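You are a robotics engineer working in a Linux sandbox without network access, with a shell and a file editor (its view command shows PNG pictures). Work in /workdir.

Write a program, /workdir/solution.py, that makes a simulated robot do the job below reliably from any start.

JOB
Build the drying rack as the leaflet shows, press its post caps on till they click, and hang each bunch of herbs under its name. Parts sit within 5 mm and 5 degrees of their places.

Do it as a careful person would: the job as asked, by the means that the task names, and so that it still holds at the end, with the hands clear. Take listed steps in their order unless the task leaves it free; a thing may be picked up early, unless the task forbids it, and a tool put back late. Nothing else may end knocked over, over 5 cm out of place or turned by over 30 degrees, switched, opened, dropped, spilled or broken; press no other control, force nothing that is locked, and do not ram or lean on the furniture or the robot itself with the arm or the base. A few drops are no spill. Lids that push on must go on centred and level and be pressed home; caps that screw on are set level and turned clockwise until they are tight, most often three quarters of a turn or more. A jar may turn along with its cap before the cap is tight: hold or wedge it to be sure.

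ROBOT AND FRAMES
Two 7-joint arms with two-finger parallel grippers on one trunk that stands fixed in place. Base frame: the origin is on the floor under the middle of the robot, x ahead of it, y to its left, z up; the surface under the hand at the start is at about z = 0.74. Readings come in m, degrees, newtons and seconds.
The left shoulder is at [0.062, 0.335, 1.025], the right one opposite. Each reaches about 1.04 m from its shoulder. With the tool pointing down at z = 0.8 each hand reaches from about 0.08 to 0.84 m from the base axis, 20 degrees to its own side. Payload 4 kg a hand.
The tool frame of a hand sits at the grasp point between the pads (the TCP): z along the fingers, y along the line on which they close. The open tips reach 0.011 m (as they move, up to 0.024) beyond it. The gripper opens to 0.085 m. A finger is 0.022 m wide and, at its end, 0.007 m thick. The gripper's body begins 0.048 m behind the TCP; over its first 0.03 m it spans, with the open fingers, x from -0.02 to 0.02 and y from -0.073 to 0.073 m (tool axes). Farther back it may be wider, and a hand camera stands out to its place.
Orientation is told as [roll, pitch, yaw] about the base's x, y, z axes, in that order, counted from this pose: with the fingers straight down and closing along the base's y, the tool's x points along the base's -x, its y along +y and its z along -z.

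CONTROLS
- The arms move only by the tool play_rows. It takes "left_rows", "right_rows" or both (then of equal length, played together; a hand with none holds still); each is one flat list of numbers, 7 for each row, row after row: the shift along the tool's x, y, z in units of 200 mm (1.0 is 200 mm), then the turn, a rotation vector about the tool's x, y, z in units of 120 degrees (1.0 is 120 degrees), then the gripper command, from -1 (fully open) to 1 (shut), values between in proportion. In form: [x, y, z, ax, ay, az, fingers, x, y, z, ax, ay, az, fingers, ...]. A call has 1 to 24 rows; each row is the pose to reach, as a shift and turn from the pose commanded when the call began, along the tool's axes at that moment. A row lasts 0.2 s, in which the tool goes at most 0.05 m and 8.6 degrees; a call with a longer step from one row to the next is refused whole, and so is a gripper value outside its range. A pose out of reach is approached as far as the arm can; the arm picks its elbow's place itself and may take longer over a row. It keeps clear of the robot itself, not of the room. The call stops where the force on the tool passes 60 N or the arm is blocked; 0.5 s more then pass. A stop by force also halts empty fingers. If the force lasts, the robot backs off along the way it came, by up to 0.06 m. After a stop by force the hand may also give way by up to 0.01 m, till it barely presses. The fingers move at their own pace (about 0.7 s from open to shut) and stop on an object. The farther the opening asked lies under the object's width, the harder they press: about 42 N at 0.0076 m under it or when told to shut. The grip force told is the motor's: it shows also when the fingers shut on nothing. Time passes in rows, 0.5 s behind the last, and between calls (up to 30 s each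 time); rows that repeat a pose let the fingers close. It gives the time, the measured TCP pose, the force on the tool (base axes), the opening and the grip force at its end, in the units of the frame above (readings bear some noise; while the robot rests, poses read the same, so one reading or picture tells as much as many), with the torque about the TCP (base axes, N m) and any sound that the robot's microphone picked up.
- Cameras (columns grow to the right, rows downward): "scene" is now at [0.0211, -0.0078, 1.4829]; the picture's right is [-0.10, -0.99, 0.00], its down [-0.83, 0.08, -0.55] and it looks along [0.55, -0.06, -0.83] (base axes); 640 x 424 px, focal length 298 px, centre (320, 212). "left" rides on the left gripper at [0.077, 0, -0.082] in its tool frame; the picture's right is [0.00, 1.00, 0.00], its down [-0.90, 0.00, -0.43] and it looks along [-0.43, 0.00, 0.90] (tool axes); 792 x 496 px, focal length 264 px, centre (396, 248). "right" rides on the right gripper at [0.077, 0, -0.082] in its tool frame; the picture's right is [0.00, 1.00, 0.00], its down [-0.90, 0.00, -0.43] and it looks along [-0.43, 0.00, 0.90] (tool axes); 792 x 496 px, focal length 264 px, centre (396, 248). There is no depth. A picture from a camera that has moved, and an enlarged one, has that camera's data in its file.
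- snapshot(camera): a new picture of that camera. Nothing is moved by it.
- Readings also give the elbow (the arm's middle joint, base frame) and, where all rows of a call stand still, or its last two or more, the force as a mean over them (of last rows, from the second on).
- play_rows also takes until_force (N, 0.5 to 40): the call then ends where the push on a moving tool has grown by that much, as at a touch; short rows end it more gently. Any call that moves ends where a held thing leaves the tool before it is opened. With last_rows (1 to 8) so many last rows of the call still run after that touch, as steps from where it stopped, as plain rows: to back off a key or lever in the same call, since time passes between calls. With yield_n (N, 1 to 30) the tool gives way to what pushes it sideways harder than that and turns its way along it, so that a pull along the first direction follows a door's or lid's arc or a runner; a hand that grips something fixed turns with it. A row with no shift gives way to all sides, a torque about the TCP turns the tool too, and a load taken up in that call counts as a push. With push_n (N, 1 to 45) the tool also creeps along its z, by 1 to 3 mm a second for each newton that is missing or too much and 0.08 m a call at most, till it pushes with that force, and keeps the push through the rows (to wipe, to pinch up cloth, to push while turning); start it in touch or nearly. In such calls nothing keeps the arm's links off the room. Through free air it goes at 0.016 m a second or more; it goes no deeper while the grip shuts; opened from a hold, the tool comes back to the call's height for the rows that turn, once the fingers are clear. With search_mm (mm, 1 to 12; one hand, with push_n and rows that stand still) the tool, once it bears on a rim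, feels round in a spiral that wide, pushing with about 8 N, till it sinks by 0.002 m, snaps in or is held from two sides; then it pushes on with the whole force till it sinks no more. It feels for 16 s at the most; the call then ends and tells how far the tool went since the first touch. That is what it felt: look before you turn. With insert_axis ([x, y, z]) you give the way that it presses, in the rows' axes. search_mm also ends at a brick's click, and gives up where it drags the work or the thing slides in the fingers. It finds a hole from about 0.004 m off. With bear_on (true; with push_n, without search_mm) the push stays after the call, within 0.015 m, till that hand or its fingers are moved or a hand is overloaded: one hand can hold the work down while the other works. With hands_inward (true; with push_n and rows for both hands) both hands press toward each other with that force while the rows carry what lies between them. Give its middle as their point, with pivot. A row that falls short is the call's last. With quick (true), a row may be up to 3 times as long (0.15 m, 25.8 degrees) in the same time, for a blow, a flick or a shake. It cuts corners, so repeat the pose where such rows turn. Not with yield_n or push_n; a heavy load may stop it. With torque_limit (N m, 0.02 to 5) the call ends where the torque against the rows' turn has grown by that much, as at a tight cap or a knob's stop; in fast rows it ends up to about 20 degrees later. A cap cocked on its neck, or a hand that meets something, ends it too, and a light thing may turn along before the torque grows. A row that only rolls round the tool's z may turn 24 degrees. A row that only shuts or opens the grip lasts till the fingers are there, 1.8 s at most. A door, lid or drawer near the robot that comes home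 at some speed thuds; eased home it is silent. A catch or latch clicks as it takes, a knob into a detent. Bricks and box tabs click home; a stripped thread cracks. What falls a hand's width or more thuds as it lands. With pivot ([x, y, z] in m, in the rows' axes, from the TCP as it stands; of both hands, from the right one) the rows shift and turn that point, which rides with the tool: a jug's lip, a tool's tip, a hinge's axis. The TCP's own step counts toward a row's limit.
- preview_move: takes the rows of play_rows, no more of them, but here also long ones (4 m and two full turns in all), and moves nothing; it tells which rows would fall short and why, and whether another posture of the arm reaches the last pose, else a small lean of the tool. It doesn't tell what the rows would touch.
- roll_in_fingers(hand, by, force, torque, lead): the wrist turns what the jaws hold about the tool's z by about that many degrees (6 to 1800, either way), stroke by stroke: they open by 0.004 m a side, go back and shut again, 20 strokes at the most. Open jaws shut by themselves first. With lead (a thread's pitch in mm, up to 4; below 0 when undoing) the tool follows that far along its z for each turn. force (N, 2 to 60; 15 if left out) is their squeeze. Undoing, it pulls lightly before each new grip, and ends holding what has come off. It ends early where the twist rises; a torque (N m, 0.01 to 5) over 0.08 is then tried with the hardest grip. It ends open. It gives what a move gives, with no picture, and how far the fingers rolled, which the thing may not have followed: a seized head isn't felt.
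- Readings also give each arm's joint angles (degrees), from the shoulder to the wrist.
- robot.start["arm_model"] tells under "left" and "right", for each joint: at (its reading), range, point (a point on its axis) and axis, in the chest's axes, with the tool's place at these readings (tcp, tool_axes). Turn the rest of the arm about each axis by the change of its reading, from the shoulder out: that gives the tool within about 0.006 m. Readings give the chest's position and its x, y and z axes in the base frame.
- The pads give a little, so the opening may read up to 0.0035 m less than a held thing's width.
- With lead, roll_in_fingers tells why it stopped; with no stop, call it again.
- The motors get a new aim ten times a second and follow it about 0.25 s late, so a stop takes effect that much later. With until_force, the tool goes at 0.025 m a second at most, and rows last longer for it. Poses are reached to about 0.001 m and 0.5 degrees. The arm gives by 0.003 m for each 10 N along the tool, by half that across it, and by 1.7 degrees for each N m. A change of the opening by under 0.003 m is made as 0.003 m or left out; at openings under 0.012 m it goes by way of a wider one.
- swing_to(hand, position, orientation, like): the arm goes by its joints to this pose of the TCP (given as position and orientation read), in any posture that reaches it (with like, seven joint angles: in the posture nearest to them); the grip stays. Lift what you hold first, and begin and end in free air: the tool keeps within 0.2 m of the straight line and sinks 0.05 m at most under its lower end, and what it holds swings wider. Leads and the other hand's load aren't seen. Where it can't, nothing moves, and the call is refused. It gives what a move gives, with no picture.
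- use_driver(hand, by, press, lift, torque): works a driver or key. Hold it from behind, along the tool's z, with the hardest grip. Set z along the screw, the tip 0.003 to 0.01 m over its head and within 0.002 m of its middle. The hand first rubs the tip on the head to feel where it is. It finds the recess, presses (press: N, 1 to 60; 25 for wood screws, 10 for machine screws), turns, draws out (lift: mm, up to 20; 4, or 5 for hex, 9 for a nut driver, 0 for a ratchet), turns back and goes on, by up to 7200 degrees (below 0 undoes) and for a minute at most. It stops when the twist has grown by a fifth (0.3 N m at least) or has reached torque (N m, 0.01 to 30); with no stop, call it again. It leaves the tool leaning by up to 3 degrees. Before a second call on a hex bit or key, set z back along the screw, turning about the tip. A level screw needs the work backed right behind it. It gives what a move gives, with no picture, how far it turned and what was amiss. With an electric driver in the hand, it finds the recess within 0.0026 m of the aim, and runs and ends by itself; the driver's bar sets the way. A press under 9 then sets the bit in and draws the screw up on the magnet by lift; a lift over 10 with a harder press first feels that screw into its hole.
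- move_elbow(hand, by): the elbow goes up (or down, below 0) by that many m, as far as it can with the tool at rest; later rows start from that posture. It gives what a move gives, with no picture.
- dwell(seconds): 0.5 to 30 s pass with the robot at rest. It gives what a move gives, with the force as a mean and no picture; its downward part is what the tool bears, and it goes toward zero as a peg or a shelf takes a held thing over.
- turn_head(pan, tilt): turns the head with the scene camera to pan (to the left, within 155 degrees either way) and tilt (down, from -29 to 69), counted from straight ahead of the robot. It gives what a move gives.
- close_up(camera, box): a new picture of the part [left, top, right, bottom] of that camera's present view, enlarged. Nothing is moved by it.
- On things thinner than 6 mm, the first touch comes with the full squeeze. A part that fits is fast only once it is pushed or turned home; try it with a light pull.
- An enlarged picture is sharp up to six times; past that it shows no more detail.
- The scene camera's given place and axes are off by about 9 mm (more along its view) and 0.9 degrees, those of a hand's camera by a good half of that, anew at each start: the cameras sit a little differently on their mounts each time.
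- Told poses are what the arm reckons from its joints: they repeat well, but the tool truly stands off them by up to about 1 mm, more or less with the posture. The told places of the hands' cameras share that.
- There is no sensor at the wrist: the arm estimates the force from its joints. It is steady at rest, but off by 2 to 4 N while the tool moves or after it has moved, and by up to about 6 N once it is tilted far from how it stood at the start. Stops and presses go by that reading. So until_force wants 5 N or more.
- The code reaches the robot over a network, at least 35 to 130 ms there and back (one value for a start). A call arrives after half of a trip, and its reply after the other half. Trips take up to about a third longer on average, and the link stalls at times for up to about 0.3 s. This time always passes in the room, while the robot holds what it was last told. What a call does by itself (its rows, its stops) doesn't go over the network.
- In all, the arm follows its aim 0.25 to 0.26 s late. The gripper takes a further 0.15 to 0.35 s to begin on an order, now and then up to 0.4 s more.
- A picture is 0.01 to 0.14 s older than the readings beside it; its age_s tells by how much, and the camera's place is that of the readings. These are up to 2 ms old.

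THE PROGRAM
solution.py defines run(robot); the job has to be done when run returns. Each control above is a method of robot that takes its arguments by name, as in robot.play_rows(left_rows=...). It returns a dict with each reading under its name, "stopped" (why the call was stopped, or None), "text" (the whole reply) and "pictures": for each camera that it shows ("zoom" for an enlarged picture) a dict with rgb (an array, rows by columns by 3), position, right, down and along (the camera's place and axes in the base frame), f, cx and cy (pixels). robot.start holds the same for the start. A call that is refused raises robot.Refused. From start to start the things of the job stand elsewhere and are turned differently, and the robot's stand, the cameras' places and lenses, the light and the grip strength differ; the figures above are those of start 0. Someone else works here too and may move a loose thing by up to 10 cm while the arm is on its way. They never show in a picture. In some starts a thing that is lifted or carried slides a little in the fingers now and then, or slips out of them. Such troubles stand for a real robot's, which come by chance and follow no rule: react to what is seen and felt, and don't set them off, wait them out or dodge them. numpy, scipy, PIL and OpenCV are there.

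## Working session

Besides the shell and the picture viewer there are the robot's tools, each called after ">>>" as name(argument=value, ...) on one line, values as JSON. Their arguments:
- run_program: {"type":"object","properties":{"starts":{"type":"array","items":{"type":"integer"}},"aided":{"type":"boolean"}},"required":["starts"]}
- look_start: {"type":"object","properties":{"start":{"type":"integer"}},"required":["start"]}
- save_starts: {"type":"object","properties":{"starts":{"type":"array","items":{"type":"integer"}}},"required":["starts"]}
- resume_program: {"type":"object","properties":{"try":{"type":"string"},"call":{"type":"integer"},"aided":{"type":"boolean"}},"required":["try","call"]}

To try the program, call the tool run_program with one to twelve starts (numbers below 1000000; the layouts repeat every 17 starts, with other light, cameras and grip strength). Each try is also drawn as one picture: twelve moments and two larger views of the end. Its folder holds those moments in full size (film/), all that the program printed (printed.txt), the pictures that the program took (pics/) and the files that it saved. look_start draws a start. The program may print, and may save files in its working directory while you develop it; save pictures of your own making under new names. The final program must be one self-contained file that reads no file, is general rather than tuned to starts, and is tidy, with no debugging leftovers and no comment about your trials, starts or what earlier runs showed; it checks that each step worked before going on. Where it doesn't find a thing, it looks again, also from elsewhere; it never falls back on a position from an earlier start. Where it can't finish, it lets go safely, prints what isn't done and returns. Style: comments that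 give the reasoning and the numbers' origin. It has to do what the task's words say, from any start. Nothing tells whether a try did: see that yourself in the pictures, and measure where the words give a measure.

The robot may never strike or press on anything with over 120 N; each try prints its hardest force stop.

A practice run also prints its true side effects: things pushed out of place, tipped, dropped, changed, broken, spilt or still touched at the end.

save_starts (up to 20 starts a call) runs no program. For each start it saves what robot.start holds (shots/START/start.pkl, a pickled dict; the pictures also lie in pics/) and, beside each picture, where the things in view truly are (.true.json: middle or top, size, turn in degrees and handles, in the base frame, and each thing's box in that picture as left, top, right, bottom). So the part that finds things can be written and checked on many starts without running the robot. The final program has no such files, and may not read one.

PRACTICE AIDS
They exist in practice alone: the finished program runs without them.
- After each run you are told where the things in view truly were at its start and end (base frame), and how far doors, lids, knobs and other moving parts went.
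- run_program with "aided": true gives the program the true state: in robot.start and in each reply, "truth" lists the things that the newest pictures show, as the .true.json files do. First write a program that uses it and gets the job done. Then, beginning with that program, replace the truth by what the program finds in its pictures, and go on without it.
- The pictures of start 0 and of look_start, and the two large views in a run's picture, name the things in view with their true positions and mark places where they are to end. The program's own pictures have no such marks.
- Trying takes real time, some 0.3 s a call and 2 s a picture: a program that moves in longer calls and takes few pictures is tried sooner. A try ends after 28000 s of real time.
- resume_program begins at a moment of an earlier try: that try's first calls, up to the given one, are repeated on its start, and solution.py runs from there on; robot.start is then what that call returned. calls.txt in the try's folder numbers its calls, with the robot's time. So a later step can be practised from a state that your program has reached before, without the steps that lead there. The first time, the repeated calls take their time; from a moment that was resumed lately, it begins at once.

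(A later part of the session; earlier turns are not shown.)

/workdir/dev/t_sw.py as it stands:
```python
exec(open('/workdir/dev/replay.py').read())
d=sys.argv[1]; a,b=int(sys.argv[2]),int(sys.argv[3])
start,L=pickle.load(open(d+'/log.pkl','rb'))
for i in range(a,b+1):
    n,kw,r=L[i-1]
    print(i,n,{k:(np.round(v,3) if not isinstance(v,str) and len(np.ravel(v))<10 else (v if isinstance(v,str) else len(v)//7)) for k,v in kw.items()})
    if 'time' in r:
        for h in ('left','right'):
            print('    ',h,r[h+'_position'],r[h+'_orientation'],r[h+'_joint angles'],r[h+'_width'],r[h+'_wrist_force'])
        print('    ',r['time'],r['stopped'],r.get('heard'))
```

```bash
cd /workdir && wc -l src/*.py && cat src/70_handling.py
```

```text
    94 src/10_geom.py
   123 src/20_shape.py
   181 src/25_parts.py
   231 src/30_fit.py
   268 src/35_find.py
   115 src/40_kin.py
    52 src/45_clear.py
   366 src/50_hand.py
   105 src/55_holds.py
   203 src/60_bench.py
   362 src/70_handling.py
    54 src/75_site.py
   100 src/76_rack.py
   209 src/78_fitting.py
   305 src/80_build.py
  2768 total
# ---------------------------------------------------------------- looking about, taking and laying down

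class Grasp:
    """A hand's way to take a part: grip is the part's pose in the tool frame, and opening how
    wide the fingers come down."""

    def __init__(self, hand, grip, width, opening, cost):
        self.hand, self.grip, self.width, self.opening, self.cost = hand, grip, width, opening, cost

    def approach(self, T):
        tool = T @ inv(self.grip)
        return [tool @ shift(z=-0.08), tool]


class Handler:
    """Moves the hands about the table, and loose parts with them."""

    def __init__(self, robot):
        self.body = Body(robot)
        self.hands, self.bench, self.surveyed = self.body.hands, Bench(self.body), False

    def free_hands(self):
        return [hand for hand in self.hands if not hand.load]

    def park(self, hand, poses=()):
        """Takes a hand back beside its shoulder, or further out if the other is to pass near by."""
        T = hand.parks[any(np.linalg.norm((U - hand.parks[0])[:2, 3]) < 0.35 for U in poses)]
        if apart(hand.tool, T)[0] > 0.02:
            hand.travel([T], self.bench.obstacles(arm=hand.other))

    def travel(self, hand, poses):
        """Takes a hand to the first of some poses, with the other one out of its way."""
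        try:
            self.park(hand.other, poses)
        except NoWay:
            self.park(hand)
            self.park(hand.other, poses)
        hand.travel(poses, self.bench.obstacles(arm=hand.other))

    # ---- looking

    def viewpoints(self, hand, target, directions, distance, obstacles):
        """The best few poses from which a hand's camera looks at target along one of these
        directions, as (cost, hand, pose). Each direction comes with a cost of its own."""
        options = []
        for direction, cost in sorted(directions, key=lambda d: d[1]):
            if options and min(o[0] for o in options) < cost + 1.5:
                break
            right = unit(np.cross(direction, Z + 0.01 * X))
            eye = pose(target - distance * direction, np.array([right, np.cross(direction, right), direction]).T)
            for roll in (0, 90, 180, 270):
                # The target goes 10 degrees above the picture's middle, clear of the fingers.
                tool = eye @ turn(Z, roll) @ turn(X, -10) @ inv(hand.camera.on_tool)
                if obstacles.gap(placed(hand.bulk(OPEN), tool))[0] > 0.025:
                    options.append((cost + hand.ease([tool], obstacles), hand, tool))
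        return [option for option in options if np.isfinite(option[0])]

    def point_camera(self, viewpoints, alone=False):
        """Goes to the best viewpoint that a way leads to. Returns the camera, or None."""
        for _, hand, tool in sorted(viewpoints, key=lambda option: option[0])[:4]:
            try:
                if alone:
                    self.travel(hand, [tool])
                else:
                    hand.travel([tool], self.bench.obstacles(arm=hand.other))
            except NoWay:
                continue
            if not hand.load and hand.width < OPEN - 0.005:
                hand.fingers(OPEN)
            return hand.camera
        return None

    def visit(self, target, directions, distance):
        """Brings a hand's camera, a free one's if there is one, to look at target along one of these
        directions, the earlier the better. Returns the camera, or None if no hand can."""
        ranked = [(direction, 0.4 * rank) for rank, direction in enumerate(unit(directions))]
        options = [option for hand in self.free_hands() or self.hands
                   for option in self.viewpoints(hand, target, ranked, distance, self.bench.obstacles())]
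        return self.point_camera(options, alone=True)

    def overlook(self, point, distance=0.33):
        """A view from above of the table about a point, or None."""
        target, out = np.r_[point[:2], self.bench.level], unit(np.r_[point[:2], 0])
        camera = self.visit(target, [lean * out - Z for lean in (0, 0.3, 0.6, 1.0)], distance)
        return camera and camera.look()

    def survey(self):
        """Finds the table and the kit. Each hand looks twice, turned half round in between, which
        shows up how its camera sits on it."""
        bench = self.bench
        bench.parts.clear()
        self.body.call("turn_head", pan=0, tilt=50)
        lo, hi = bench.sketch(self.body.scene.look())
        views, turned = [], turn(Z, 180) @ DOWN @ turn(Y, 25)
        for ahead, aside, up, attitude in ((0.09, 0.28, 0.33, DOWN), (0.2, 0.25, 0.32, turned)):
            for hand in self.hands[::-1]:
                place = shift(lo[0] + ahead, (lo[1] + hi[1]) / 2 + aside * hand.side, TABLE + up)
                hand.travel([place @ attitude], bench.obstacles(arm=hand.other))
                views.append(hand.camera.look())
        bench.take_stock(views)
        self.recover(views)
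        bench.furnish(views)
        self.surveyed = True

    def recover(self, views=()):
        """Looks for the parts that are missing, first where one was seen last and then all over the table."""
        bench, views, visited = self.bench, list(views), []
        cells = bench.plan.point(np.argwhere(bench.top))
        lo, hi = cells.min(0), cells.max(0)
        grid = [lo + (hi - lo) * (u, v, 0) for u in (0.2, 0.6) for v in (0.15, 0.5, 0.85)]
        while bench.missing():
            points = [bench.lost.middle] + grid if bench.lost else grid
            new = [p for p in points if all(np.linalg.norm(p - q) > 0.05 for q in visited)]
            if not new:
                raise Trouble("not found: " + ", ".join(kind.name for kind in bench.missing()))
            visited.append(min(new, key=lambda p: np.linalg.norm(p - points[0])))
            view = self.overlook(visited[-1])
            if view:
                views.append(view)
                bench.search(views[-3:], tumbled=True)
        for part in bench.loose():
            if part.kind is RAIL and part.on_edge and not part.checked:
                self.find_lettering(part)

    def find_lettering(self, part):
        """Tells which way round a part lies whose lettering is on one of its upright long sides.
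        The side that faces the robot more is looked at first."""
        ranges, outward = LETTERING[part.kind]
        face = np.array(list(itertools.product(*(np.arange(lo, hi + 0.1, 0.5) for lo, hi in ranges)))) * MM
        half_turn = pose(part.middle) @ turn(Z, 180) @ pose(-part.middle)
        for T in sorted((part.T, half_turn @ part.T), key=lambda T: T[:3, :3] @ outward @ part.middle):
            points = apply(T, face)
            camera = self.visit(points.mean(0), [-T[:3, :3] @ outward - steep * Z for steep in (1, 1.7, 2.5)], 0.2)
            if camera:
                light = colours([camera.look(points)], points, self.bench.shapes([part]))[:, 0]
                if np.isfinite(light).mean() > 0.4:
                    contrast = np.ptp(np.nanpercentile(light, (30, 95)))
                    note("lettering", contrast)  # dev
                    part.T, part.checked = T if contrast > 0.4 else half_turn @ T, True
                    return
        raise Trouble(f"neither long side of the {part.kind.name} can be seen")

    # ---- taking

    def grasps(self, part, T, hands, onward=([],), building=False, slide=(), among=None, enough=4):
        """The best few ways to take a part that lies at T and to carry on with it: straight on
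        through the poses slide, or after a free move through any one of the lists in onward.
        among are the obstacles about it, if other than the present ones."""
        obstacles, options = among or self.bench.obstacles([part]), []
        beyond = self.bench.obstacles([part] + [p for p in self.bench.parts if p.seat and part.kind is BASE])
        for grip, width, cost in HOLDS[part.kind].grips(T, self.bench.level, building):
            for slack in (6 * MM, 3 * MM):
                grasp = Grasp(None, grip, width, width + 2 * slack, 0)
                gap = obstacles.gap(placed(hand_balls(grasp.opening), straight(grasp.approach(T), 0.01))).min()
                if gap > 3 * MM:
                    break
            if gap < 1 * MM:
                continue
            cost += 2 * max(0, 1 - gap / (8 * MM)) + (slack < 6 * MM) / 2
            before = grasp.approach(T) + [U @ inv(grip) for U in slide]
            for chain in onward:
                tools = [U @ inv(grip) for U in chain]
                loaded = tools or before[2:]
                if not loaded or beyond.gap(placed(hand_balls(width + 6 * MM), straight(loaded, 0.01))).min() > 1 * MM:
                    stretches = [hand.chain.stretch(before + tools) for hand in hands]
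                    options += [(cost + 20 * max(0, stretch - 0.85), hand, grasp, before, tools, cost)
                                for hand, stretch in zip(hands, stretches) if stretch < 0.99]
        found, takes, failed = [], {}, part.tried if T is part.T else []
        for _, hand, grasp, before, tools, cost in sorted(options, key=lambda option: option[0]):
            if (hand, grasp) not in takes:
                takes[hand, grasp] = hand.ways(before, obstacles)
            first, strain = takes[hand, grasp]
            if len(first):
                second, more = hand.ways(tools, beyond) if tools else (first, strain)
                taking = strain + np.linalg.norm(first - hand.q, axis=1) / 300
                total = taking[:, None] + more + cdist(first, second) / 150
                if total.size:
                    # What has failed on this part before is tried last.
                    cost += sum(1.5 + 2 * (stride(grip, grasp.grip, 0.01, 5) < 1) for by, grip in failed if by is hand)
                    cost += 2 * building * part.balked.count(hand)
                    found.append(Grasp(hand, grasp.grip, grasp.width, grasp.opening, cost + total.min()))
            if len(found) >= enough * (1 + 2 * len(failed + part.balked)):
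                break
        return sorted(found, key=lambda grasp: grasp.cost)

    def within_reach(self, part, without=(), also=()):
        """Whether a hand can take a part, without some others and with also some (boxes, pose) about it."""
        among = self.bench.obstacles([part, *without], also=also)
        return bool(self.grasps(part, part.T, self.hands, among=among, enough=1))

    def hemmed_in(self, mover, T):
        """The parts that can be taken now, but no longer once mover lies at T."""
        return [p for p in self.bench.near(mover.kind, T, 0.04) if p is not mover
                and not self.within_reach(p, [mover], [(mover.kind.bulk, T)]) and self.within_reach(p)]

    def check(self, hand, part, felt=False):
        """Makes sure from a close picture that a part lies where it should. So close, no more than
        one end of a post shows, so a post that has shifted has to be found anew as a whole."""
        corners, was = apply(part.T, part.kind.corners), part.middle
        there = self.bench.confirm(part, [hand.camera.look(np.vstack([corners - 0.015, corners + 0.015]))], felt)
        if not there or part.kind is POST and np.linalg.norm(part.middle - was) > 0.012:
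            self.bench.lose(part)
            raise Trouble(f"the {part.kind.name} is not where it lay")

    def take(self, part, grasp, then=None):
        """Shuts the fingers on a part, with a look before and after. then are the tool's poses
        that are to follow; by default the part is lifted."""
        hand, name = grasp.hand, part.kind.name
        part.tried.append((hand, grasp.grip))
        approach = grasp.approach(part.T)
        self.travel(hand, approach + (then or [shift(z=0.05) @ approach[-1]]))
        hand.fingers(grasp.opening)
        self.check(hand, part)
        if stride(part.T @ inv(grasp.grip), approach[-1], 0.015, 15) > 1:
            part.tried.pop()
            raise Trouble(f"the {name} does not lie as it seemed to")
        # The grip that was planned, but level and at the right height for the part as it now lies.
        grips = [grip for grip, _, _ in HOLDS[part.kind].grips(part.T, self.bench.level)]
        tool = part.T @ inv(min(grips, key=lambda grip: stride(grip, grasp.grip, 0.01, 10)))
        try:
            hand.follow([tool @ shift(z=-0.045), tool @ shift(z=-0.035)], 0.02)
            if hand.feel(tool[:3, 3] - hand.tool[:3, 3], 9, 3.5 * MM):
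                raise Trouble(f"the fingers met something on their way to the {name}")
            hand.hone(tool, tolerance=0.6 * MM)
            hand.fingers(grasp.width - 8 * MM)  # that far under its width gives the full squeeze
            note("took", name, hand.width / MM, float(hand.read("finger_force")), hand.read("wrist_force"))  # dev
            if not -5 * MM < hand.width - grasp.width < 3 * MM:
                raise Trouble(f"the fingers missed the {name}")
            self.check(hand, part, felt=True)
        except Trouble:
            hand.fingers(max(grasp.opening, hand.width + 6 * MM) if hand.opening < grasp.opening else grasp.opening)
            hand.go(tool @ shift(z=-0.08))
            if part in self.bench.parts:
                self.check(hand, part)
            raise
        hand.load, hand.grip, hand.gripped = part, inv(hand.tool) @ part.T, hand.width
        if then is None:
            hand.go(shift(z=0.05) @ hand.tool, 0.015)

    def bring_tips(self, part, courses, margin):
        """Takes the hand best placed for it, with its fingers shut, to the start of one of these
        courses that touch a part and keep a margin from all else. Returns the hand and the course."""
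        obstacles = self.bench.obstacles([part])
        clear = [course for course in courses if obstacles.gap(placed(hand_balls(0), straight(course))).min() > margin]
        options = [(hand.ease(course, obstacles), hand, course) for hand in self.free_hands() for course in clear]
        for _, hand, course in sorted((o for o in options if np.isfinite(o[0])), key=lambda o: o[0])[:4]:
            note("tips", hand.name, _, course[0][:3, 2])  # dev
            with suppress(NoWay):
                hand.fingers(0)
                self.travel(hand, course)
                return hand, course
        raise NoWay(f"no hand can get at the {part.kind.name}")

    def drag(self, part):
        """Draws a part that leaves the fingers no room into the open, with the shut tips bearing
        lightly on it. The pads cling to it better than it does to the table."""
        bench, options = self.bench, []
        point, closing, _ = HOLDS[part.kind].places[0]
        taken = ~bench.top | bench.covered(bench.resting([part]), 0)
        yaws = range(0, 360, 180 if closing is None else 30)  # a round part would roll unless drawn along its axis
        for distance, yaw in itertools.product((0.025, 0.04, 0.06), yaws):
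            move = turn(Z, heading(part.T[:, 2]) + yaw)[:3, 0] * distance
            overlaps = [np.sum(taken & bench.plan.outline(part.kind, pose(share * move) @ part.T))
                        for share in np.linspace(0, 1, 6)]
            if max(overlaps) == overlaps[0]:
                grasps = self.grasps(part, pose(move) @ part.T, self.hands, enough=1)
                options += [(grasp.cost + 10 * distance, move) for grasp in grasps]
        # The point by which a part is held lies half way up it. Leaning tips touch with their edge.
        x, y, z = apply(part.T, np.array(point) * MM)
        top = shift(x, y, 2 * z - bench.level) @ turn(Z, heading(part.T[:, 2]))
        touches = [top @ turn(Z, yaw) @ DOWN @ turn(Y, lean) @ shift(edge, 0, -tip_reach(0))
                   for yaw in range(0, 360, 90) for lean, edge in ((0, 0), (25, 0.011), (-25, -0.011))]
        moves = [move for _, move in sorted(options, key=lambda option: option[0])[:1]]
        hand, (_, touch, end) = self.bring_tips(part, [[shift(z=0.05) @ T, T, pose(move) @ T]
                                                       for move in moves for T in touches], 1 * MM)
        note("drag", part.kind.name, part.middle, moves)  # dev
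        hand.go(shift(z=0.012) @ touch)
        if hand.feel(-0.025 * Z, 6):
            hand.play(straight([hand.tool, end @ inv(touch) @ hand.tool], 3 * MM), push_n=6, until_force=20)
            note("dragged", hand.read("wrist_force"), (hand.tool - touch)[:3, 3] / MM)  # dev
        hand.go(shift(z=0.05) @ hand.tool)
        bench.lose(part)
        self.recover()

    # ---- laying down

    def free_places(self, part, keep_off):
        """Poses in which a part can lie well clear of the others and of the cells keep_off,
        as it lies now or in its usual rest, those nearest to the robot's easy reach first."""
        bench, kind = self.bench, part.kind
        taken = ~bench.top | bench.covered(bench.resting([part]), 0) | keep_off
        room = (distance_transform_edt(~taken) * bench.plan.cell).astype(np.float32)
        own, own_yaw = kind.lie(part.T)
        places, rests = [], [rest for rest in kind.rests if rest is kind.rests[0] or rest is own and not part.on_edge]
        for rest, yaw in itertools.product(rests, range(0, 360, 30)):
            T = turn(Z, own_yaw + yaw) @ rest
            least = cv2.erode(room, centred(kind, bench.plan.cell).outline(kind, T).astype(np.uint8))[::6, ::6]
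            for index in np.argwhere(least > 12 * MM):
                p, cramped = bench.plan.point(6 * index, bench.level), max(0, 0.03 - least[tuple(index)])
                cost = np.linalg.norm((p - part.middle) * (1, 1, 0)) + abs(p[0] - 0.5) + 10 * cramped
                places.append((cost, pose(p) @ T))
        return [T for _, T in sorted(places, key=lambda place: place[0])]

    def release(self, part, T):
        """The pose in which a part is let go to lie at T. One that stood on edge can't be laid flat
        with a finger under it. So it is rolled half of the way, 4 mm above the table, and tips over."""
        if not part.on_edge:
            return T
        tipped = T @ twist(untwist(inv(part.kind.rests[0]) @ part.kind.rests[1]) * (0, 0, 0, 0.5, 0.5, 0.5))
        return shift(z=self.bench.level + 4 * MM - apply(tipped, part.kind.corners)[:, 2].min()) @ tipped

    def put_down(self, hand, T):
        part = hand.load
        tool = self.release(part, T) @ inv(hand.grip)
        self.travel(hand, [shift(z=0.05) @ tool, tool])
        if not hand.feel(-0.035 * Z, 9, 3.5 * MM):  # it may have slid lower in the fingers
            hand.feel(-0.0155 * Z, 6)
        hand.let_go()
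        part.T, part.tried, part.fittings = T, [], 0
        self.check(hand, part)

    def lay_aside(self, part, onward=([],), later=0, keep_off=False):
        """Moves a part to a free place from which it can be built in by way of onward (or just
        be taken again, if that has no poses) once that many of the rack's seats are filled.
        If a neighbour leaves the fingers no room, that one is moved instead, or else it is dragged."""
        bench = self.bench
        holder = next((hand for hand in self.hands if hand.load is part), None)
        if not holder and not self.within_reach(part):
            for other in bench.near(part.kind, part.T, 0.06):
                if other is not part and self.within_reach(part, [other]) and self.within_reach(other):
                    return self.lay_aside(other, keep_off=keep_off | bench.covered([part], 0.04))
            return self.drag(part)
        obstacles, among = bench.obstacles(), bench.obstacles([part], also=bench.reserved[:later])
        tried, best = [], (np.inf, None, None)
        for T in self.free_places(part, keep_off):
            if any(stride(T, U, 0.06, 20) < 1 for U in tried):
                continue
            tried.append(T)
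            down, grasp = [shift(z=up) @ self.release(part, T) for up in (0.05, 0)], None
            if holder:
                tools = [U @ inv(holder.grip) for U in down]
                clear = obstacles.gap(placed(hand_balls(holder.width + 0.01), tools)).min() > 4 * MM
                cost = holder.ease(tools, obstacles) if clear else np.inf
            else:
                grasp = next(iter(self.grasps(part, part.T, self.free_hands(), [down], enough=2)), None)
                cost = grasp.cost if grasp else np.inf
            if cost < best[0]:
                again = self.grasps(part, T, self.hands, onward, any(onward), among=among, enough=2)
                if again and cost + again[0].cost < best[0] and not self.hemmed_in(part, T):
                    best = cost + again[0].cost, T, grasp
            # Moves that cost about 2 each are easy ones; the longer the search, the less choosy.
            if best[0] < 4.5 + len(tried) / 15 or len(tried) > 200:
                break
        cost, T, grasp = best
        if T is None:
            raise NoWay(f"there is no place to lay the {part.kind.name} aside")
        note("aside", part.kind.name, len(tried), cost, apply(T, part.kind.middle))  # dev
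        if grasp:
            self.take(part, grasp)
        self.put_down(holder or grasp.hand, T)
```

```bash
cd /workdir && python3 dev/t_sw.py runs/042_start177 304 332 | cut -c1-220; ls runs/042_start177/pics | sed -n 1,400p | grep -E '^(30|31|32)' | tr '\n' ' '; echo; python3 dev/t_sw.py runs/042_start174 297 320 | cut -c1-220
```

```text
304 play_rows {'right_rows': 17}
     left [0.5988, -0.0254, 0.9584] [-0.2, -47.5, -74.0] [8.9, 37.2, -10.8, 91.8, -58.6, 38.9, -78.6] 0.0848 [-2.0, 1.2, -0.1]
     right [0.4936, -0.4424, 1.0037] [19.3, -15.3, -120.1] [7.6, 14.5, 8.7, 103.4, 24.9, 54.7, 50.0] 0.0297 [-0.2, 0.8, -0.6]
     631.1 None None
305 play_rows {'right_rows': 17}
     left [0.5988, -0.0254, 0.9584] [-0.2, -47.5, -74.0] [8.9, 37.2, -10.8, 91.8, -58.6, 38.9, -78.6] 0.0848 [-1.0, 0.7, -1.4]
     right [0.3203, -0.5198, 1.0807] [0.2, 0.1, 135.0] [-8.5, 1.0, 28.5, 99.2, -0.3, 79.8, -7.9] 0.0297 [0.5, -0.8, -0.2]
     635.2 None None
306 play_rows {'left_rows': 19}
     left [0.6507, 0.1913, 0.8478] [-0.1, 14.6, -177.2] [15.1, 42.1, -0.6, 85.1, 7.9, 39.2, -23.9] 0.0848 [-3.4, 0.5, -0.6]
     right [0.3204, -0.5197, 1.0805] [0.2, 0.1, 135.1] [-8.5, 1.1, 28.5, 99.2, -0.3, 79.8, -7.9] 0.0297 [-0.9, -1.4, -0.2]
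     639.9 None None
307 play_rows {'left_rows': array([0.  , 0.  , 0.  , 0.  , 0.  , 0.  , 0.67])}
     left [0.6505, 0.1914, 0.848] [0.0, 14.7, -177.0] [15.1, 42.0, -0.5, 85.3, 7.9, 39.0, -24.0] 0.0139 [-0.8, 0.4, -1.7]
     right [0.3205, -0.5197, 1.0805] [0.2, 0.1, 135.1] [-8.5, 1.1, 28.5, 99.2, -0.3, 79.8, -7.9] 0.0297 [-0.8, -1.3, -0.1]
     641.7 None None
308 snapshot {'camera': 'left'}
309 play_rows {'left_rows': 6}
     left [0.6618, 0.1928, 0.806] [0.4, 15.1, -177.3] [14.5, 46.5, -0.5, 85.3, 8.0, 33.9, -23.5] 0.0139 [-6.1, 0.3, 2.6]
     right [0.3203, -0.5197, 1.0806] [0.2, 0.1, 135.1] [-8.5, 1.1, 28.5, 99.2, -0.3, 79.8, -7.9] 0.0297 [-0.9, -1.4, -0.2]
     644.3 None None
310 play_rows {'left_rows': 11, 'until_force': np.int64(9)}
     left [0.6653, 0.1939, 0.7938] [0.6, 15.2, -177.4] [14.2, 47.9, -0.6, 85.2, 8.0, 32.5, -23.2] 0.0139 [-4.1, -0.5, 2.4]
     right [0.3204, -0.5197, 1.0806] [0.2, 0.1, 135.1] [-8.5, 1.1, 28.5, 99.2, -0.3, 79.8, -7.9] 0.0297 [-0.7, -1.5, 0.0]
     646.4 stopped in row 7 (left hand): the force on the tool changed by as much as was asked; the commanded pose now lies on the row's line, as far along as the tool got None
311 play_rows {'left_rows': array([0.  , 0.  , 0.  , 0.  , 0.  , 0.  , 0.67])}
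     left [0.665, 0.1939, 0.7942] [0.1, 15.2, -177.1] [14.8, 47.9, 0.1, 85.1, 8.1, 32.8, -24.0] 0.0139 [-4.4, 1.2, 2.1]
     right [0.3204, -0.5196, 1.0806] [0.2, 0.1, 135.1] [-8.5, 1.1, 28.5, 99.2, -0.3, 79.8, -7.9] 0.0297 [-0.8, -1.5, -0.1]
     647.2 None None
312 play_rows {'left_rows': 6}
     left [0.6525, 0.1909, 0.8484] [-0.1, 15.0, -176.9] [15.5, 42.1, 0.0, 85.1, 7.7, 38.9, -24.1] 0.0139 [-1.3, 0.3, -1.2]
     right [0.3205, -0.5197, 1.0805] [0.2, 0.1, 135.1] [-8.5, 1.1, 28.5, 99.2, -0.3, 79.8, -7.9] 0.0297 [-1.0, -1.5, -0.6]
     649.1 None None
313 snapshot {'camera': 'left'}
314 play_rows {'left_rows': 2}
     left [0.6512, 0.191, 0.848] [-0.1, 14.9, -176.9] [15.6, 42.0, 0.0, 85.3, 7.7, 38.8, -24.2] 0.0139 [-1.3, 0.8, -0.5]
     right [0.3205, -0.5197, 1.0805] [0.2, 0.1, 135.1] [-8.5, 1.1, 28.5, 99.2, -0.3, 79.8, -7.9] 0.0297 [-1.0, -1.6, -0.5]
     651.2 None None
315 play_rows {'left_rows': array([0.  , 0.  , 0.  , 0.  , 0.  , 0.  , 0.67])}
     left [0.6513, 0.1909, 0.848] [-0.1, 14.9, -176.9] [15.6, 42.0, 0.0, 85.3, 7.7, 38.8, -24.2] 0.0139 [-1.2, 0.8, -0.5]
     right [0.3205, -0.5197, 1.0805] [0.2, 0.1, 135.1] [-8.5, 1.1, 28.5, 99.2, -0.3, 79.8, -7.9] 0.0297 [-0.9, -1.6, -0.5]
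     652.0 None None
316 snapshot {'camera': 'left'}
317 play_rows {'left_rows': 6}
     left [0.6622, 0.1918, 0.8044] [0.3, 14.8, -176.8] [14.9, 46.8, -0.1, 84.8, 7.6, 34.4, -23.8] 0.0139 [-3.2, -0.2, 0.3]
     right [0.3205, -0.5197, 1.0806] [0.2, 0.1, 135.1] [-8.5, 1.1, 28.5, 99.2, -0.3, 79.8, -7.9] 0.0297 [-0.9, -1.5, -0.6]
     654.0 None None
318 play_rows {'left_rows': 11, 'until_force': np.int64(9)}
     left [0.6644, 0.1922, 0.7983] [0.8, 15.1, -177.2] [14.2, 47.4, -0.5, 85.2, 7.5, 32.9, -23.0] 0.0139 [-4.5, 0.0, 0.5]
     right [0.3205, -0.5196, 1.0806] [0.2, 0.1, 135.1] [-8.5, 1.1, 28.5, 99.2, -0.3, 79.8, -7.9] 0.0297 [-1.3, -1.3, -0.2]
     655.8 stopped in row 6 (left hand): the force on the tool changed by as much as was asked; the commanded pose now lies on the row's line, as far along as the tool got None
319 play_rows {'left_rows': array([0.  , 0.  , 0.  , 0.  , 0.  , 0.  , 0.67])}
     left [0.6642, 0.1919, 0.7987] [0.4, 14.9, -177.0] [14.7, 47.5, -0.1, 84.7, 7.5, 33.6, -23.5] 0.0139 [-6.7, 0.3, 1.9]
     right [0.3204, -0.5196, 1.0806] [0.2, 0.1, 135.1] [-8.5, 1.1, 28.5, 99.2, -0.3, 79.8, -7.9] 0.0297 [-1.3, -1.2, -0.2]
     656.6 None None
320 play_rows {'left_rows': 6}
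     left [0.6525, 0.1912, 0.8478] [-0.2, 15.0, -176.9] [15.8, 42.1, 0.3, 85.1, 7.6, 38.9, -24.0] 0.0139 [-1.3, -0.6, -0.8]
     right [0.3205, -0.5197, 1.0805] [0.2, 0.1, 135.1] [-8.5, 1.1, 28.5, 99.2, -0.3, 79.8, -7.9] 0.0297 [-1.3, -1.0, -0.1]
     658.4 None None
321 snapshot {'camera': 'left'}
322 play_rows {'left_rows': 2}
     left [0.6514, 0.1911, 0.8484] [-0.3, 14.9, -176.9] [15.8, 42.0, 0.3, 85.3, 7.6, 38.9, -24.0] 0.0139 [-1.0, -0.4, -0.3]
     right [0.3205, -0.5197, 1.0805] [0.2, 0.1, 135.1] [-8.5, 1.1, 28.5, 99.2, -0.3, 79.8, -7.9] 0.0297 [-1.2, -1.1, -0.2]
     659.9 None None
323 play_rows {'left_rows': array([0.  , 0.  , 0.  , 0.  , 0.  , 0.  , 0.67])}
     left [0.6514, 0.1911, 0.8483] [-0.3, 14.9, -176.9] [15.8, 42.0, 0.3, 85.3, 7.6, 38.9, -24.0] 0.0139 [-1.0, -0.5, -0.3]
     right [0.3205, -0.5197, 1.0805] [0.2, 0.1, 135.1] [-8.5, 1.1, 28.5, 99.2, -0.3, 79.8, -7.9] 0.0297 [-1.3, -1.1, -0.2]
     660.7 None None
324 snapshot {'camera': 'left'}
325 play_rows {'left_rows': 6}
     left [0.662, 0.1912, 0.805] [0.3, 15.0, -176.8] [15.2, 46.7, 0.3, 85.0, 7.4, 34.2, -23.8] 0.0139 [-2.6, -0.3, -0.8]
     right [0.3205, -0.5197, 1.0806] [0.2, 0.1, 135.1] [-8.5, 1.1, 28.5, 99.2, -0.3, 79.8, -7.9] 0.0297 [-1.0, -0.7, -0.6]
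     662.7 None None
326 play_rows {'left_rows': 11, 'until_force': np.int64(9)}
     left [0.6648, 0.1923, 0.796] [0.8, 15.2, -177.1] [14.5, 47.6, -0.1, 85.2, 7.2, 32.6, -23.0] 0.0139 [-3.1, -1.2, 1.3]
     right [0.3204, -0.5197, 1.0806] [0.2, 0.1, 135.1] [-8.5, 1.1, 28.5, 99.2, -0.3, 79.8, -7.9] 0.0297 [-0.1, 0.0, -0.7]
     664.5 stopped in row 6 (left hand): the force on the tool changed by as much as was asked; the commanded pose now lies on the row's line, as far along as the tool got None
327 play_rows {'left_rows': array([0.  , 0.  , 0.  , 0.  , 0.  , 0.  , 0.67])}
     left [0.6648, 0.192, 0.7961] [0.7, 15.2, -177.1] [14.6, 47.6, -0.1, 85.2, 7.3, 32.7, -23.1] 0.0139 [-3.0, -1.4, 0.9]
     right [0.3204, -0.5197, 1.0806] [0.2, 0.1, 135.1] [-8.5, 1.1, 28.5, 99.2, -0.3, 79.8, -7.9] 0.0297 [-0.1, 0.1, -0.6]
     665.4 None None
328 play_rows {'left_rows': 6}
     left [0.6518, 0.191, 0.8482] [-0.2, 14.9, -176.8] [15.9, 42.0, 0.5, 85.1, 7.2, 39.0, -23.8] 0.0139 [-1.9, -0.5, -1.7]
     right [0.3205, -0.5196, 1.0805] [0.2, 0.1, 135.1] [-8.5, 1.1, 28.5, 99.2, -0.3, 79.8, -7.9] 0.0297 [-0.3, 0.4, -1.2]
     667.2 None None
329 snapshot {'camera': 'left'}
330 play_rows {'left_rows': 4}
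     left [0.6592, 0.2735, 0.8499] [-0.2, 7.6, -176.9] [4.4, 44.7, -3.0, 77.5, 4.6, 50.4, -12.2] 0.0139 [-1.7, -0.9, 0.3]
     right [0.3206, -0.5195, 1.0806] [0.2, 0.1, 135.1] [-8.5, 1.1, 28.5, 99.2, -0.3, 79.8, -7.9] 0.0297 [-1.3, -0.4, -2.1]
     697.3 None None
331 play_rows {'left_rows': array([0.  , 0.  , 0.  , 0.  , 0.  , 0.  , 0.53])}
     left [0.6593, 0.2732, 0.8501] [-0.2, 7.6, -176.9] [4.4, 44.7, -2.9, 77.5, 4.6, 50.4, -12.2] 0.0201 [-1.7, -0.8, -0.1]
     right [0.3204, -0.5197, 1.0805] [0.2, 0.1, 135.1] [-8.5, 1.1, 28.5, 99.2, -0.3, 79.8, -7.9] 0.0297 [-1.3, -0.5, -2.1]
     698.5 None None
332 snapshot {'camera': 'left'}
302_zoom.json 302_zoom.png 306_zoom.json 306_zoom.png 313_zoom.json 313_zoom.png 317_zoom.json 317_zoom.png 321_zoom.json 321_zoom.png 325_left.json 325_left.png 326_zoom.json 326_zoom.png 327_zoom.json 327_zoom.png 
297 close_up {'camera': 'left', 'box': array([281, 114, 525, 266])}
298 play_rows {'right_rows': 18}
     left [0.4997, -0.085, 0.9171] [64.1, 7.0, -150.4] [47.7, 39.5, 21.5, 127.7, -145.0, 58.4, 76.0] 0.0852 [-1.6, 0.4, 1.7]
     right [0.4597, -0.4851, 0.9921] [19.9, -14.2, -116.9] [-10.2, 10.1, -3.0, 111.5, 27.7, 46.9, 55.8] 0.03 [-0.2, 1.3, -1.3]
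     602.1 None None
299 play_rows {'right_rows': 18}
     left [0.4997, -0.085, 0.9171] [64.1, 7.0, -150.4] [47.7, 39.5, 21.5, 127.7, -145.0, 58.4, 76.0] 0.0852 [-2.1, 0.2, 1.8]
     right [0.3196, -0.52, 1.08] [0.1, -0.2, 135.0] [-22.1, 1.5, 14.7, 98.8, -0.3, 80.0, -8.2] 0.03 [-0.9, -0.8, -1.7]
     606.4 None None
300 swing_to {'hand': 'left', 'position': array([ 0.34, -0.15,  0.95]), 'orientation': array([ 55.49,  47.26, 127.5 ]), 'like': array([ 27.18,  42.95,  -1.35, 102.6 , -78.09,  69.41, 105.62])}
     left [0.3454, -0.1471, 0.9551] [55.5, 47.1, 127.7] [25.9, 43.0, -3.4, 102.6, -77.4, 68.1, 105.1] 0.0852 [-2.8, 2.7, 0.1]
     right [0.3197, -0.52, 1.0799] [0.2, -0.2, 135.0] [-22.1, 1.5, 14.7, 98.8, -0.2, 80.0, -8.1] 0.03 [-1.3, -1.3, -1.7]
     610.9 None None
301 swing_to {'hand': 'left', 'position': array([0.43, 0.06, 0.91]), 'orientation': array([-4.35, 35.16, 20.16]), 'like': array([  6.66,  46.41, -24.19,  77.5 , -11.18,  80.42, 135.24])}
     left [0.4262, 0.0588, 0.9112] [-4.6, 35.3, 20.1] [6.3, 46.5, -24.6, 77.6, -11.1, 80.4, 135.2] 0.0852 [-1.1, 2.5, -1.7]
     right [0.3197, -0.52, 1.0799] [0.2, -0.2, 135.0] [-22.1, 1.5, 14.7, 98.8, -0.2, 80.0, -8.1] 0.03 [-0.8, -1.6, -1.9]
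     615.1 None None
302 swing_to {'hand': 'left', 'position': array([0.55, 0.19, 0.92]), 'orientation': array([-0.  , 15.  ,  3.23]), 'like': array([ -2.13,  47.89, -33.98,  66.75,  17.49,  85.13, 147.94])}
     left [0.5459, 0.186, 0.9188] [-0.1, 15.3, 3.2] [-2.2, 48.3, -34.2, 66.2, 17.6, 85.7, 148.0] 0.0852 [-4.1, 2.2, 0.0]
     right [0.3198, -0.52, 1.0799] [0.2, -0.2, 135.0] [-22.1, 1.5, 14.7, 98.8, -0.2, 80.0, -8.1] 0.03 [-0.5, -1.5, -1.6]
     617.4 None None
303 swing_to {'hand': 'left', 'position': array([0.65, 0.19, 0.85]), 'orientation': array([-0.  , 15.  ,  3.23]), 'like': array([  3.4 ,  65.51, -30.04,  39.56,  21.19,  93.08, 154.86])}
     left [0.6453, 0.1858, 0.8482] [-0.2, 15.0, 3.1] [3.1, 65.6, -30.7, 39.8, 21.6, 92.9, 154.8] 0.0852 [-0.8, 0.2, -1.0]
     right [0.3197, -0.52, 1.0799] [0.2, -0.2, 135.0] [-22.1, 1.5, 14.7, 98.8, -0.2, 80.0, -8.1] 0.03 [-0.8, -1.7, -1.6]
     619.4 None None
304 play_rows {'left_rows': 2}
     left [0.6451, 0.1859, 0.8497] [0.3, 14.9, 3.3] [3.5, 65.4, -30.5, 39.6, 21.8, 93.2, 154.5] 0.0852 [-1.0, 0.0, -1.2]
     right [0.3197, -0.52, 1.0799] [0.2, -0.2, 135.0] [-22.1, 1.5, 14.7, 98.8, -0.2, 80.0, -8.1] 0.03 [-0.9, -1.8, -1.6]
     620.4 None None
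305 play_rows {'left_rows': array([0.  , 0.  , 0.  , 0.  , 0.  , 0.  , 0.53])}
     left [0.6452, 0.1859, 0.8492] [0.3, 14.9, 3.3] [3.4, 65.5, -30.5, 39.7, 21.8, 93.1, 154.5] 0.0199 [-1.9, -0.1, -0.9]
     right [0.3197, -0.52, 1.0799] [0.2, -0.2, 135.0] [-22.1, 1.5, 14.7, 98.8, -0.2, 80.0, -8.1] 0.03 [-0.8, -1.7, -1.4]
     622.1 None None
306 snapshot {'camera': 'left'}
307 play_rows {'left_rows': 6}
     left [0.6338, 0.1857, 0.8049] [-0.1, 15.0, 3.1] [2.0, 66.3, -30.5, 47.2, 22.1, 85.4, 153.2] 0.0199 [-2.4, 0.3, 0.4]
     right [0.3197, -0.52, 1.0799] [0.2, -0.2, 135.0] [-22.1, 1.5, 14.7, 98.8, -0.2, 80.0, -8.1] 0.03 [-1.0, -1.8, -1.6]
     624.1 None None
308 play_rows {'left_rows': 10, 'until_force': np.int64(9)}
     left [0.6266, 0.1844, 0.7748] [-0.3, 14.8, 3.1] [1.4, 67.3, -30.3, 51.3, 22.5, 80.5, 152.3] 0.0199 [-0.8, 1.3, 3.5]
     right [0.3196, -0.52, 1.0799] [0.2, -0.2, 135.0] [-22.1, 1.5, 14.7, 98.8, -0.2, 80.0, -8.1] 0.03 [-0.7, -1.8, -1.4]
     626.7 None None
309 play_rows {'left_rows': 3}
     left [0.6266, 0.1844, 0.7747] [-0.5, 14.6, 3.1] [1.3, 67.1, -30.4, 51.7, 22.5, 80.0, 152.3] 0.0199 [-0.3, 1.8, 7.9]
     right [0.3196, -0.52, 1.0799] [0.2, -0.2, 135.0] [-22.1, 1.5, 14.7, 98.8, -0.2, 80.0, -8.1] 0.03 [-0.7, -1.8, -1.7]
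     627.9 None None
310 play_rows {'left_rows': 3}
     left [0.6265, 0.1844, 0.7746] [-0.7, 14.6, 3.2] [1.2, 67.1, -30.4, 51.8, 22.4, 80.0, 152.3] 0.0199 [-1.5, 3.1, 15.4]
     right [0.3194, -0.52, 1.08] [0.1, -0.2, 135.0] [-22.1, 1.5, 14.7, 98.8, -0.2, 80.0, -8.1] 0.03 [-1.0, -1.7, -1.5]
     629.2 None None
311 play_rows {'left_rows': 3}
     left [0.6266, 0.1842, 0.7747] [-0.4, 14.8, 3.3] [1.4, 67.3, -30.3, 51.2, 22.4, 80.5, 152.2] 0.0199 [-2.2, 3.6, 19.7]
     right [0.3194, -0.52, 1.08] [0.1, -0.2, 135.0] [-22.1, 1.5, 14.7, 98.8, -0.2, 80.0, -8.1] 0.03 [-0.9, -1.9, -1.9]
     630.4 None None
312 play_rows {'left_rows': 3}
     left [0.6265, 0.1844, 0.7745] [-0.7, 14.6, 3.3] [1.1, 67.2, -30.4, 51.7, 22.4, 80.0, 152.3] 0.0199 [-1.4, 3.3, 23.4]
     right [0.3193, -0.5201, 1.08] [0.1, -0.2, 135.0] [-22.1, 1.5, 14.7, 98.8, -0.2, 80.0, -8.1] 0.03 [-0.9, -1.8, -1.8]
     631.6 None None
313 play_rows {'left_rows': 3}
     left [0.6267, 0.1841, 0.7748] [0.2, 14.9, 3.3] [1.9, 67.5, -30.0, 50.6, 22.7, 81.2, 152.2] 0.0199 [-0.7, 3.4, 26.8]
     right [0.3192, -0.52, 1.0801] [0.1, -0.1, 135.0] [-22.1, 1.5, 14.7, 98.8, -0.2, 80.0, -8.1] 0.03 [-1.1, -1.7, -1.9]
     632.9 None None
314 play_rows {'left_rows': array([0., 0., 0., 0., 0., 0., 1.])}
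     left [0.6236, 0.1795, 0.7684] [0.7, 15.2, 3.2] [2.6, 68.0, -29.8, 50.8, 22.9, 80.9, 151.7] 0.0 [0.5, -2.1, 17.7]
     right [0.3194, -0.5201, 1.0799] [0.1, -0.2, 135.0] [-22.1, 1.5, 14.7, 98.8, -0.2, 80.0, -8.1] 0.03 [0.1, -2.4, -1.6]
     634.3 None None
315 play_rows {'left_rows': array([0.  , 0.  , 0.  , 0.  , 0.  , 0.  , 0.53])}
     left [0.6244, 0.1805, 0.7687] [0.7, 15.1, 3.2] [2.5, 67.9, -29.8, 50.9, 22.9, 80.8, 151.7] 0.0196 [-0.2, 3.3, 3.2]
     right [0.3197, -0.52, 1.0799] [0.2, -0.2, 135.0] [-22.1, 1.5, 14.7, 98.8, -0.2, 80.0, -8.1] 0.03 [-0.7, -1.9, -1.4]
     636.0 None None
316 play_rows {'left_rows': 7}
     left [0.6439, 0.1896, 0.8354] [0.6, 15.9, 3.2] [3.4, 66.9, -30.1, 39.3, 21.9, 93.2, 155.0] 0.0199 [-2.0, 1.5, -0.5]
     right [0.3197, -0.52, 1.0799] [0.2, -0.2, 135.0] [-22.1, 1.5, 14.7, 98.8, -0.2, 80.0, -8.1] 0.03 [-0.5, -1.6, -1.0]
     638.0 None None
317 play_rows {'left_rows': 5}
     left [0.6313, 0.1874, 0.7959] [1.2, 15.9, 3.4] [2.8, 67.5, -29.8, 46.2, 22.5, 86.4, 153.1] 0.0199 [-1.8, 1.7, -0.7]
     right [0.3197, -0.52, 1.0799] [0.2, -0.2, 135.0] [-22.1, 1.5, 14.7, 98.8, -0.2, 80.0, -8.1] 0.03 [-0.5, -1.9, -1.3]
     639.6 None None
318 play_rows {'left_rows': 14}
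     left [0.4635, -0.0681, 1.0201] [-0.3, -29.1, -8.2] [34.9, 26.2, -31.0, 89.1, 44.2, 56.8, 105.7] 0.0199 [-2.0, 1.0, -1.8]
     right [0.3197, -0.52, 1.0799] [0.2, -0.2, 135.0] [-22.1, 1.5, 14.7, 98.8, -0.2, 80.0, -8.1] 0.03 [0.6, 0.1, -0.9]
     643.3 None None
319 play_rows {'left_rows': array([ 0.,  0.,  0.,  0.,  0.,  0., -1.])}
     left [0.4634, -0.0683, 1.0201] [-0.3, -29.0, -8.6] [34.8, 26.2, -31.1, 89.2, 44.1, 56.6, 106.0] 0.0852 [-0.1, -0.5, 0.2]
     right [0.3197, -0.52, 1.0799] [0.2, -0.2, 135.0] [-22.1, 1.5, 14.7, 98.8, -0.2, 80.0, -8.1] 0.03 [0.9, 0.1, -1.0]
     645.0 None None
320 snapshot {'camera': 'left'}
```

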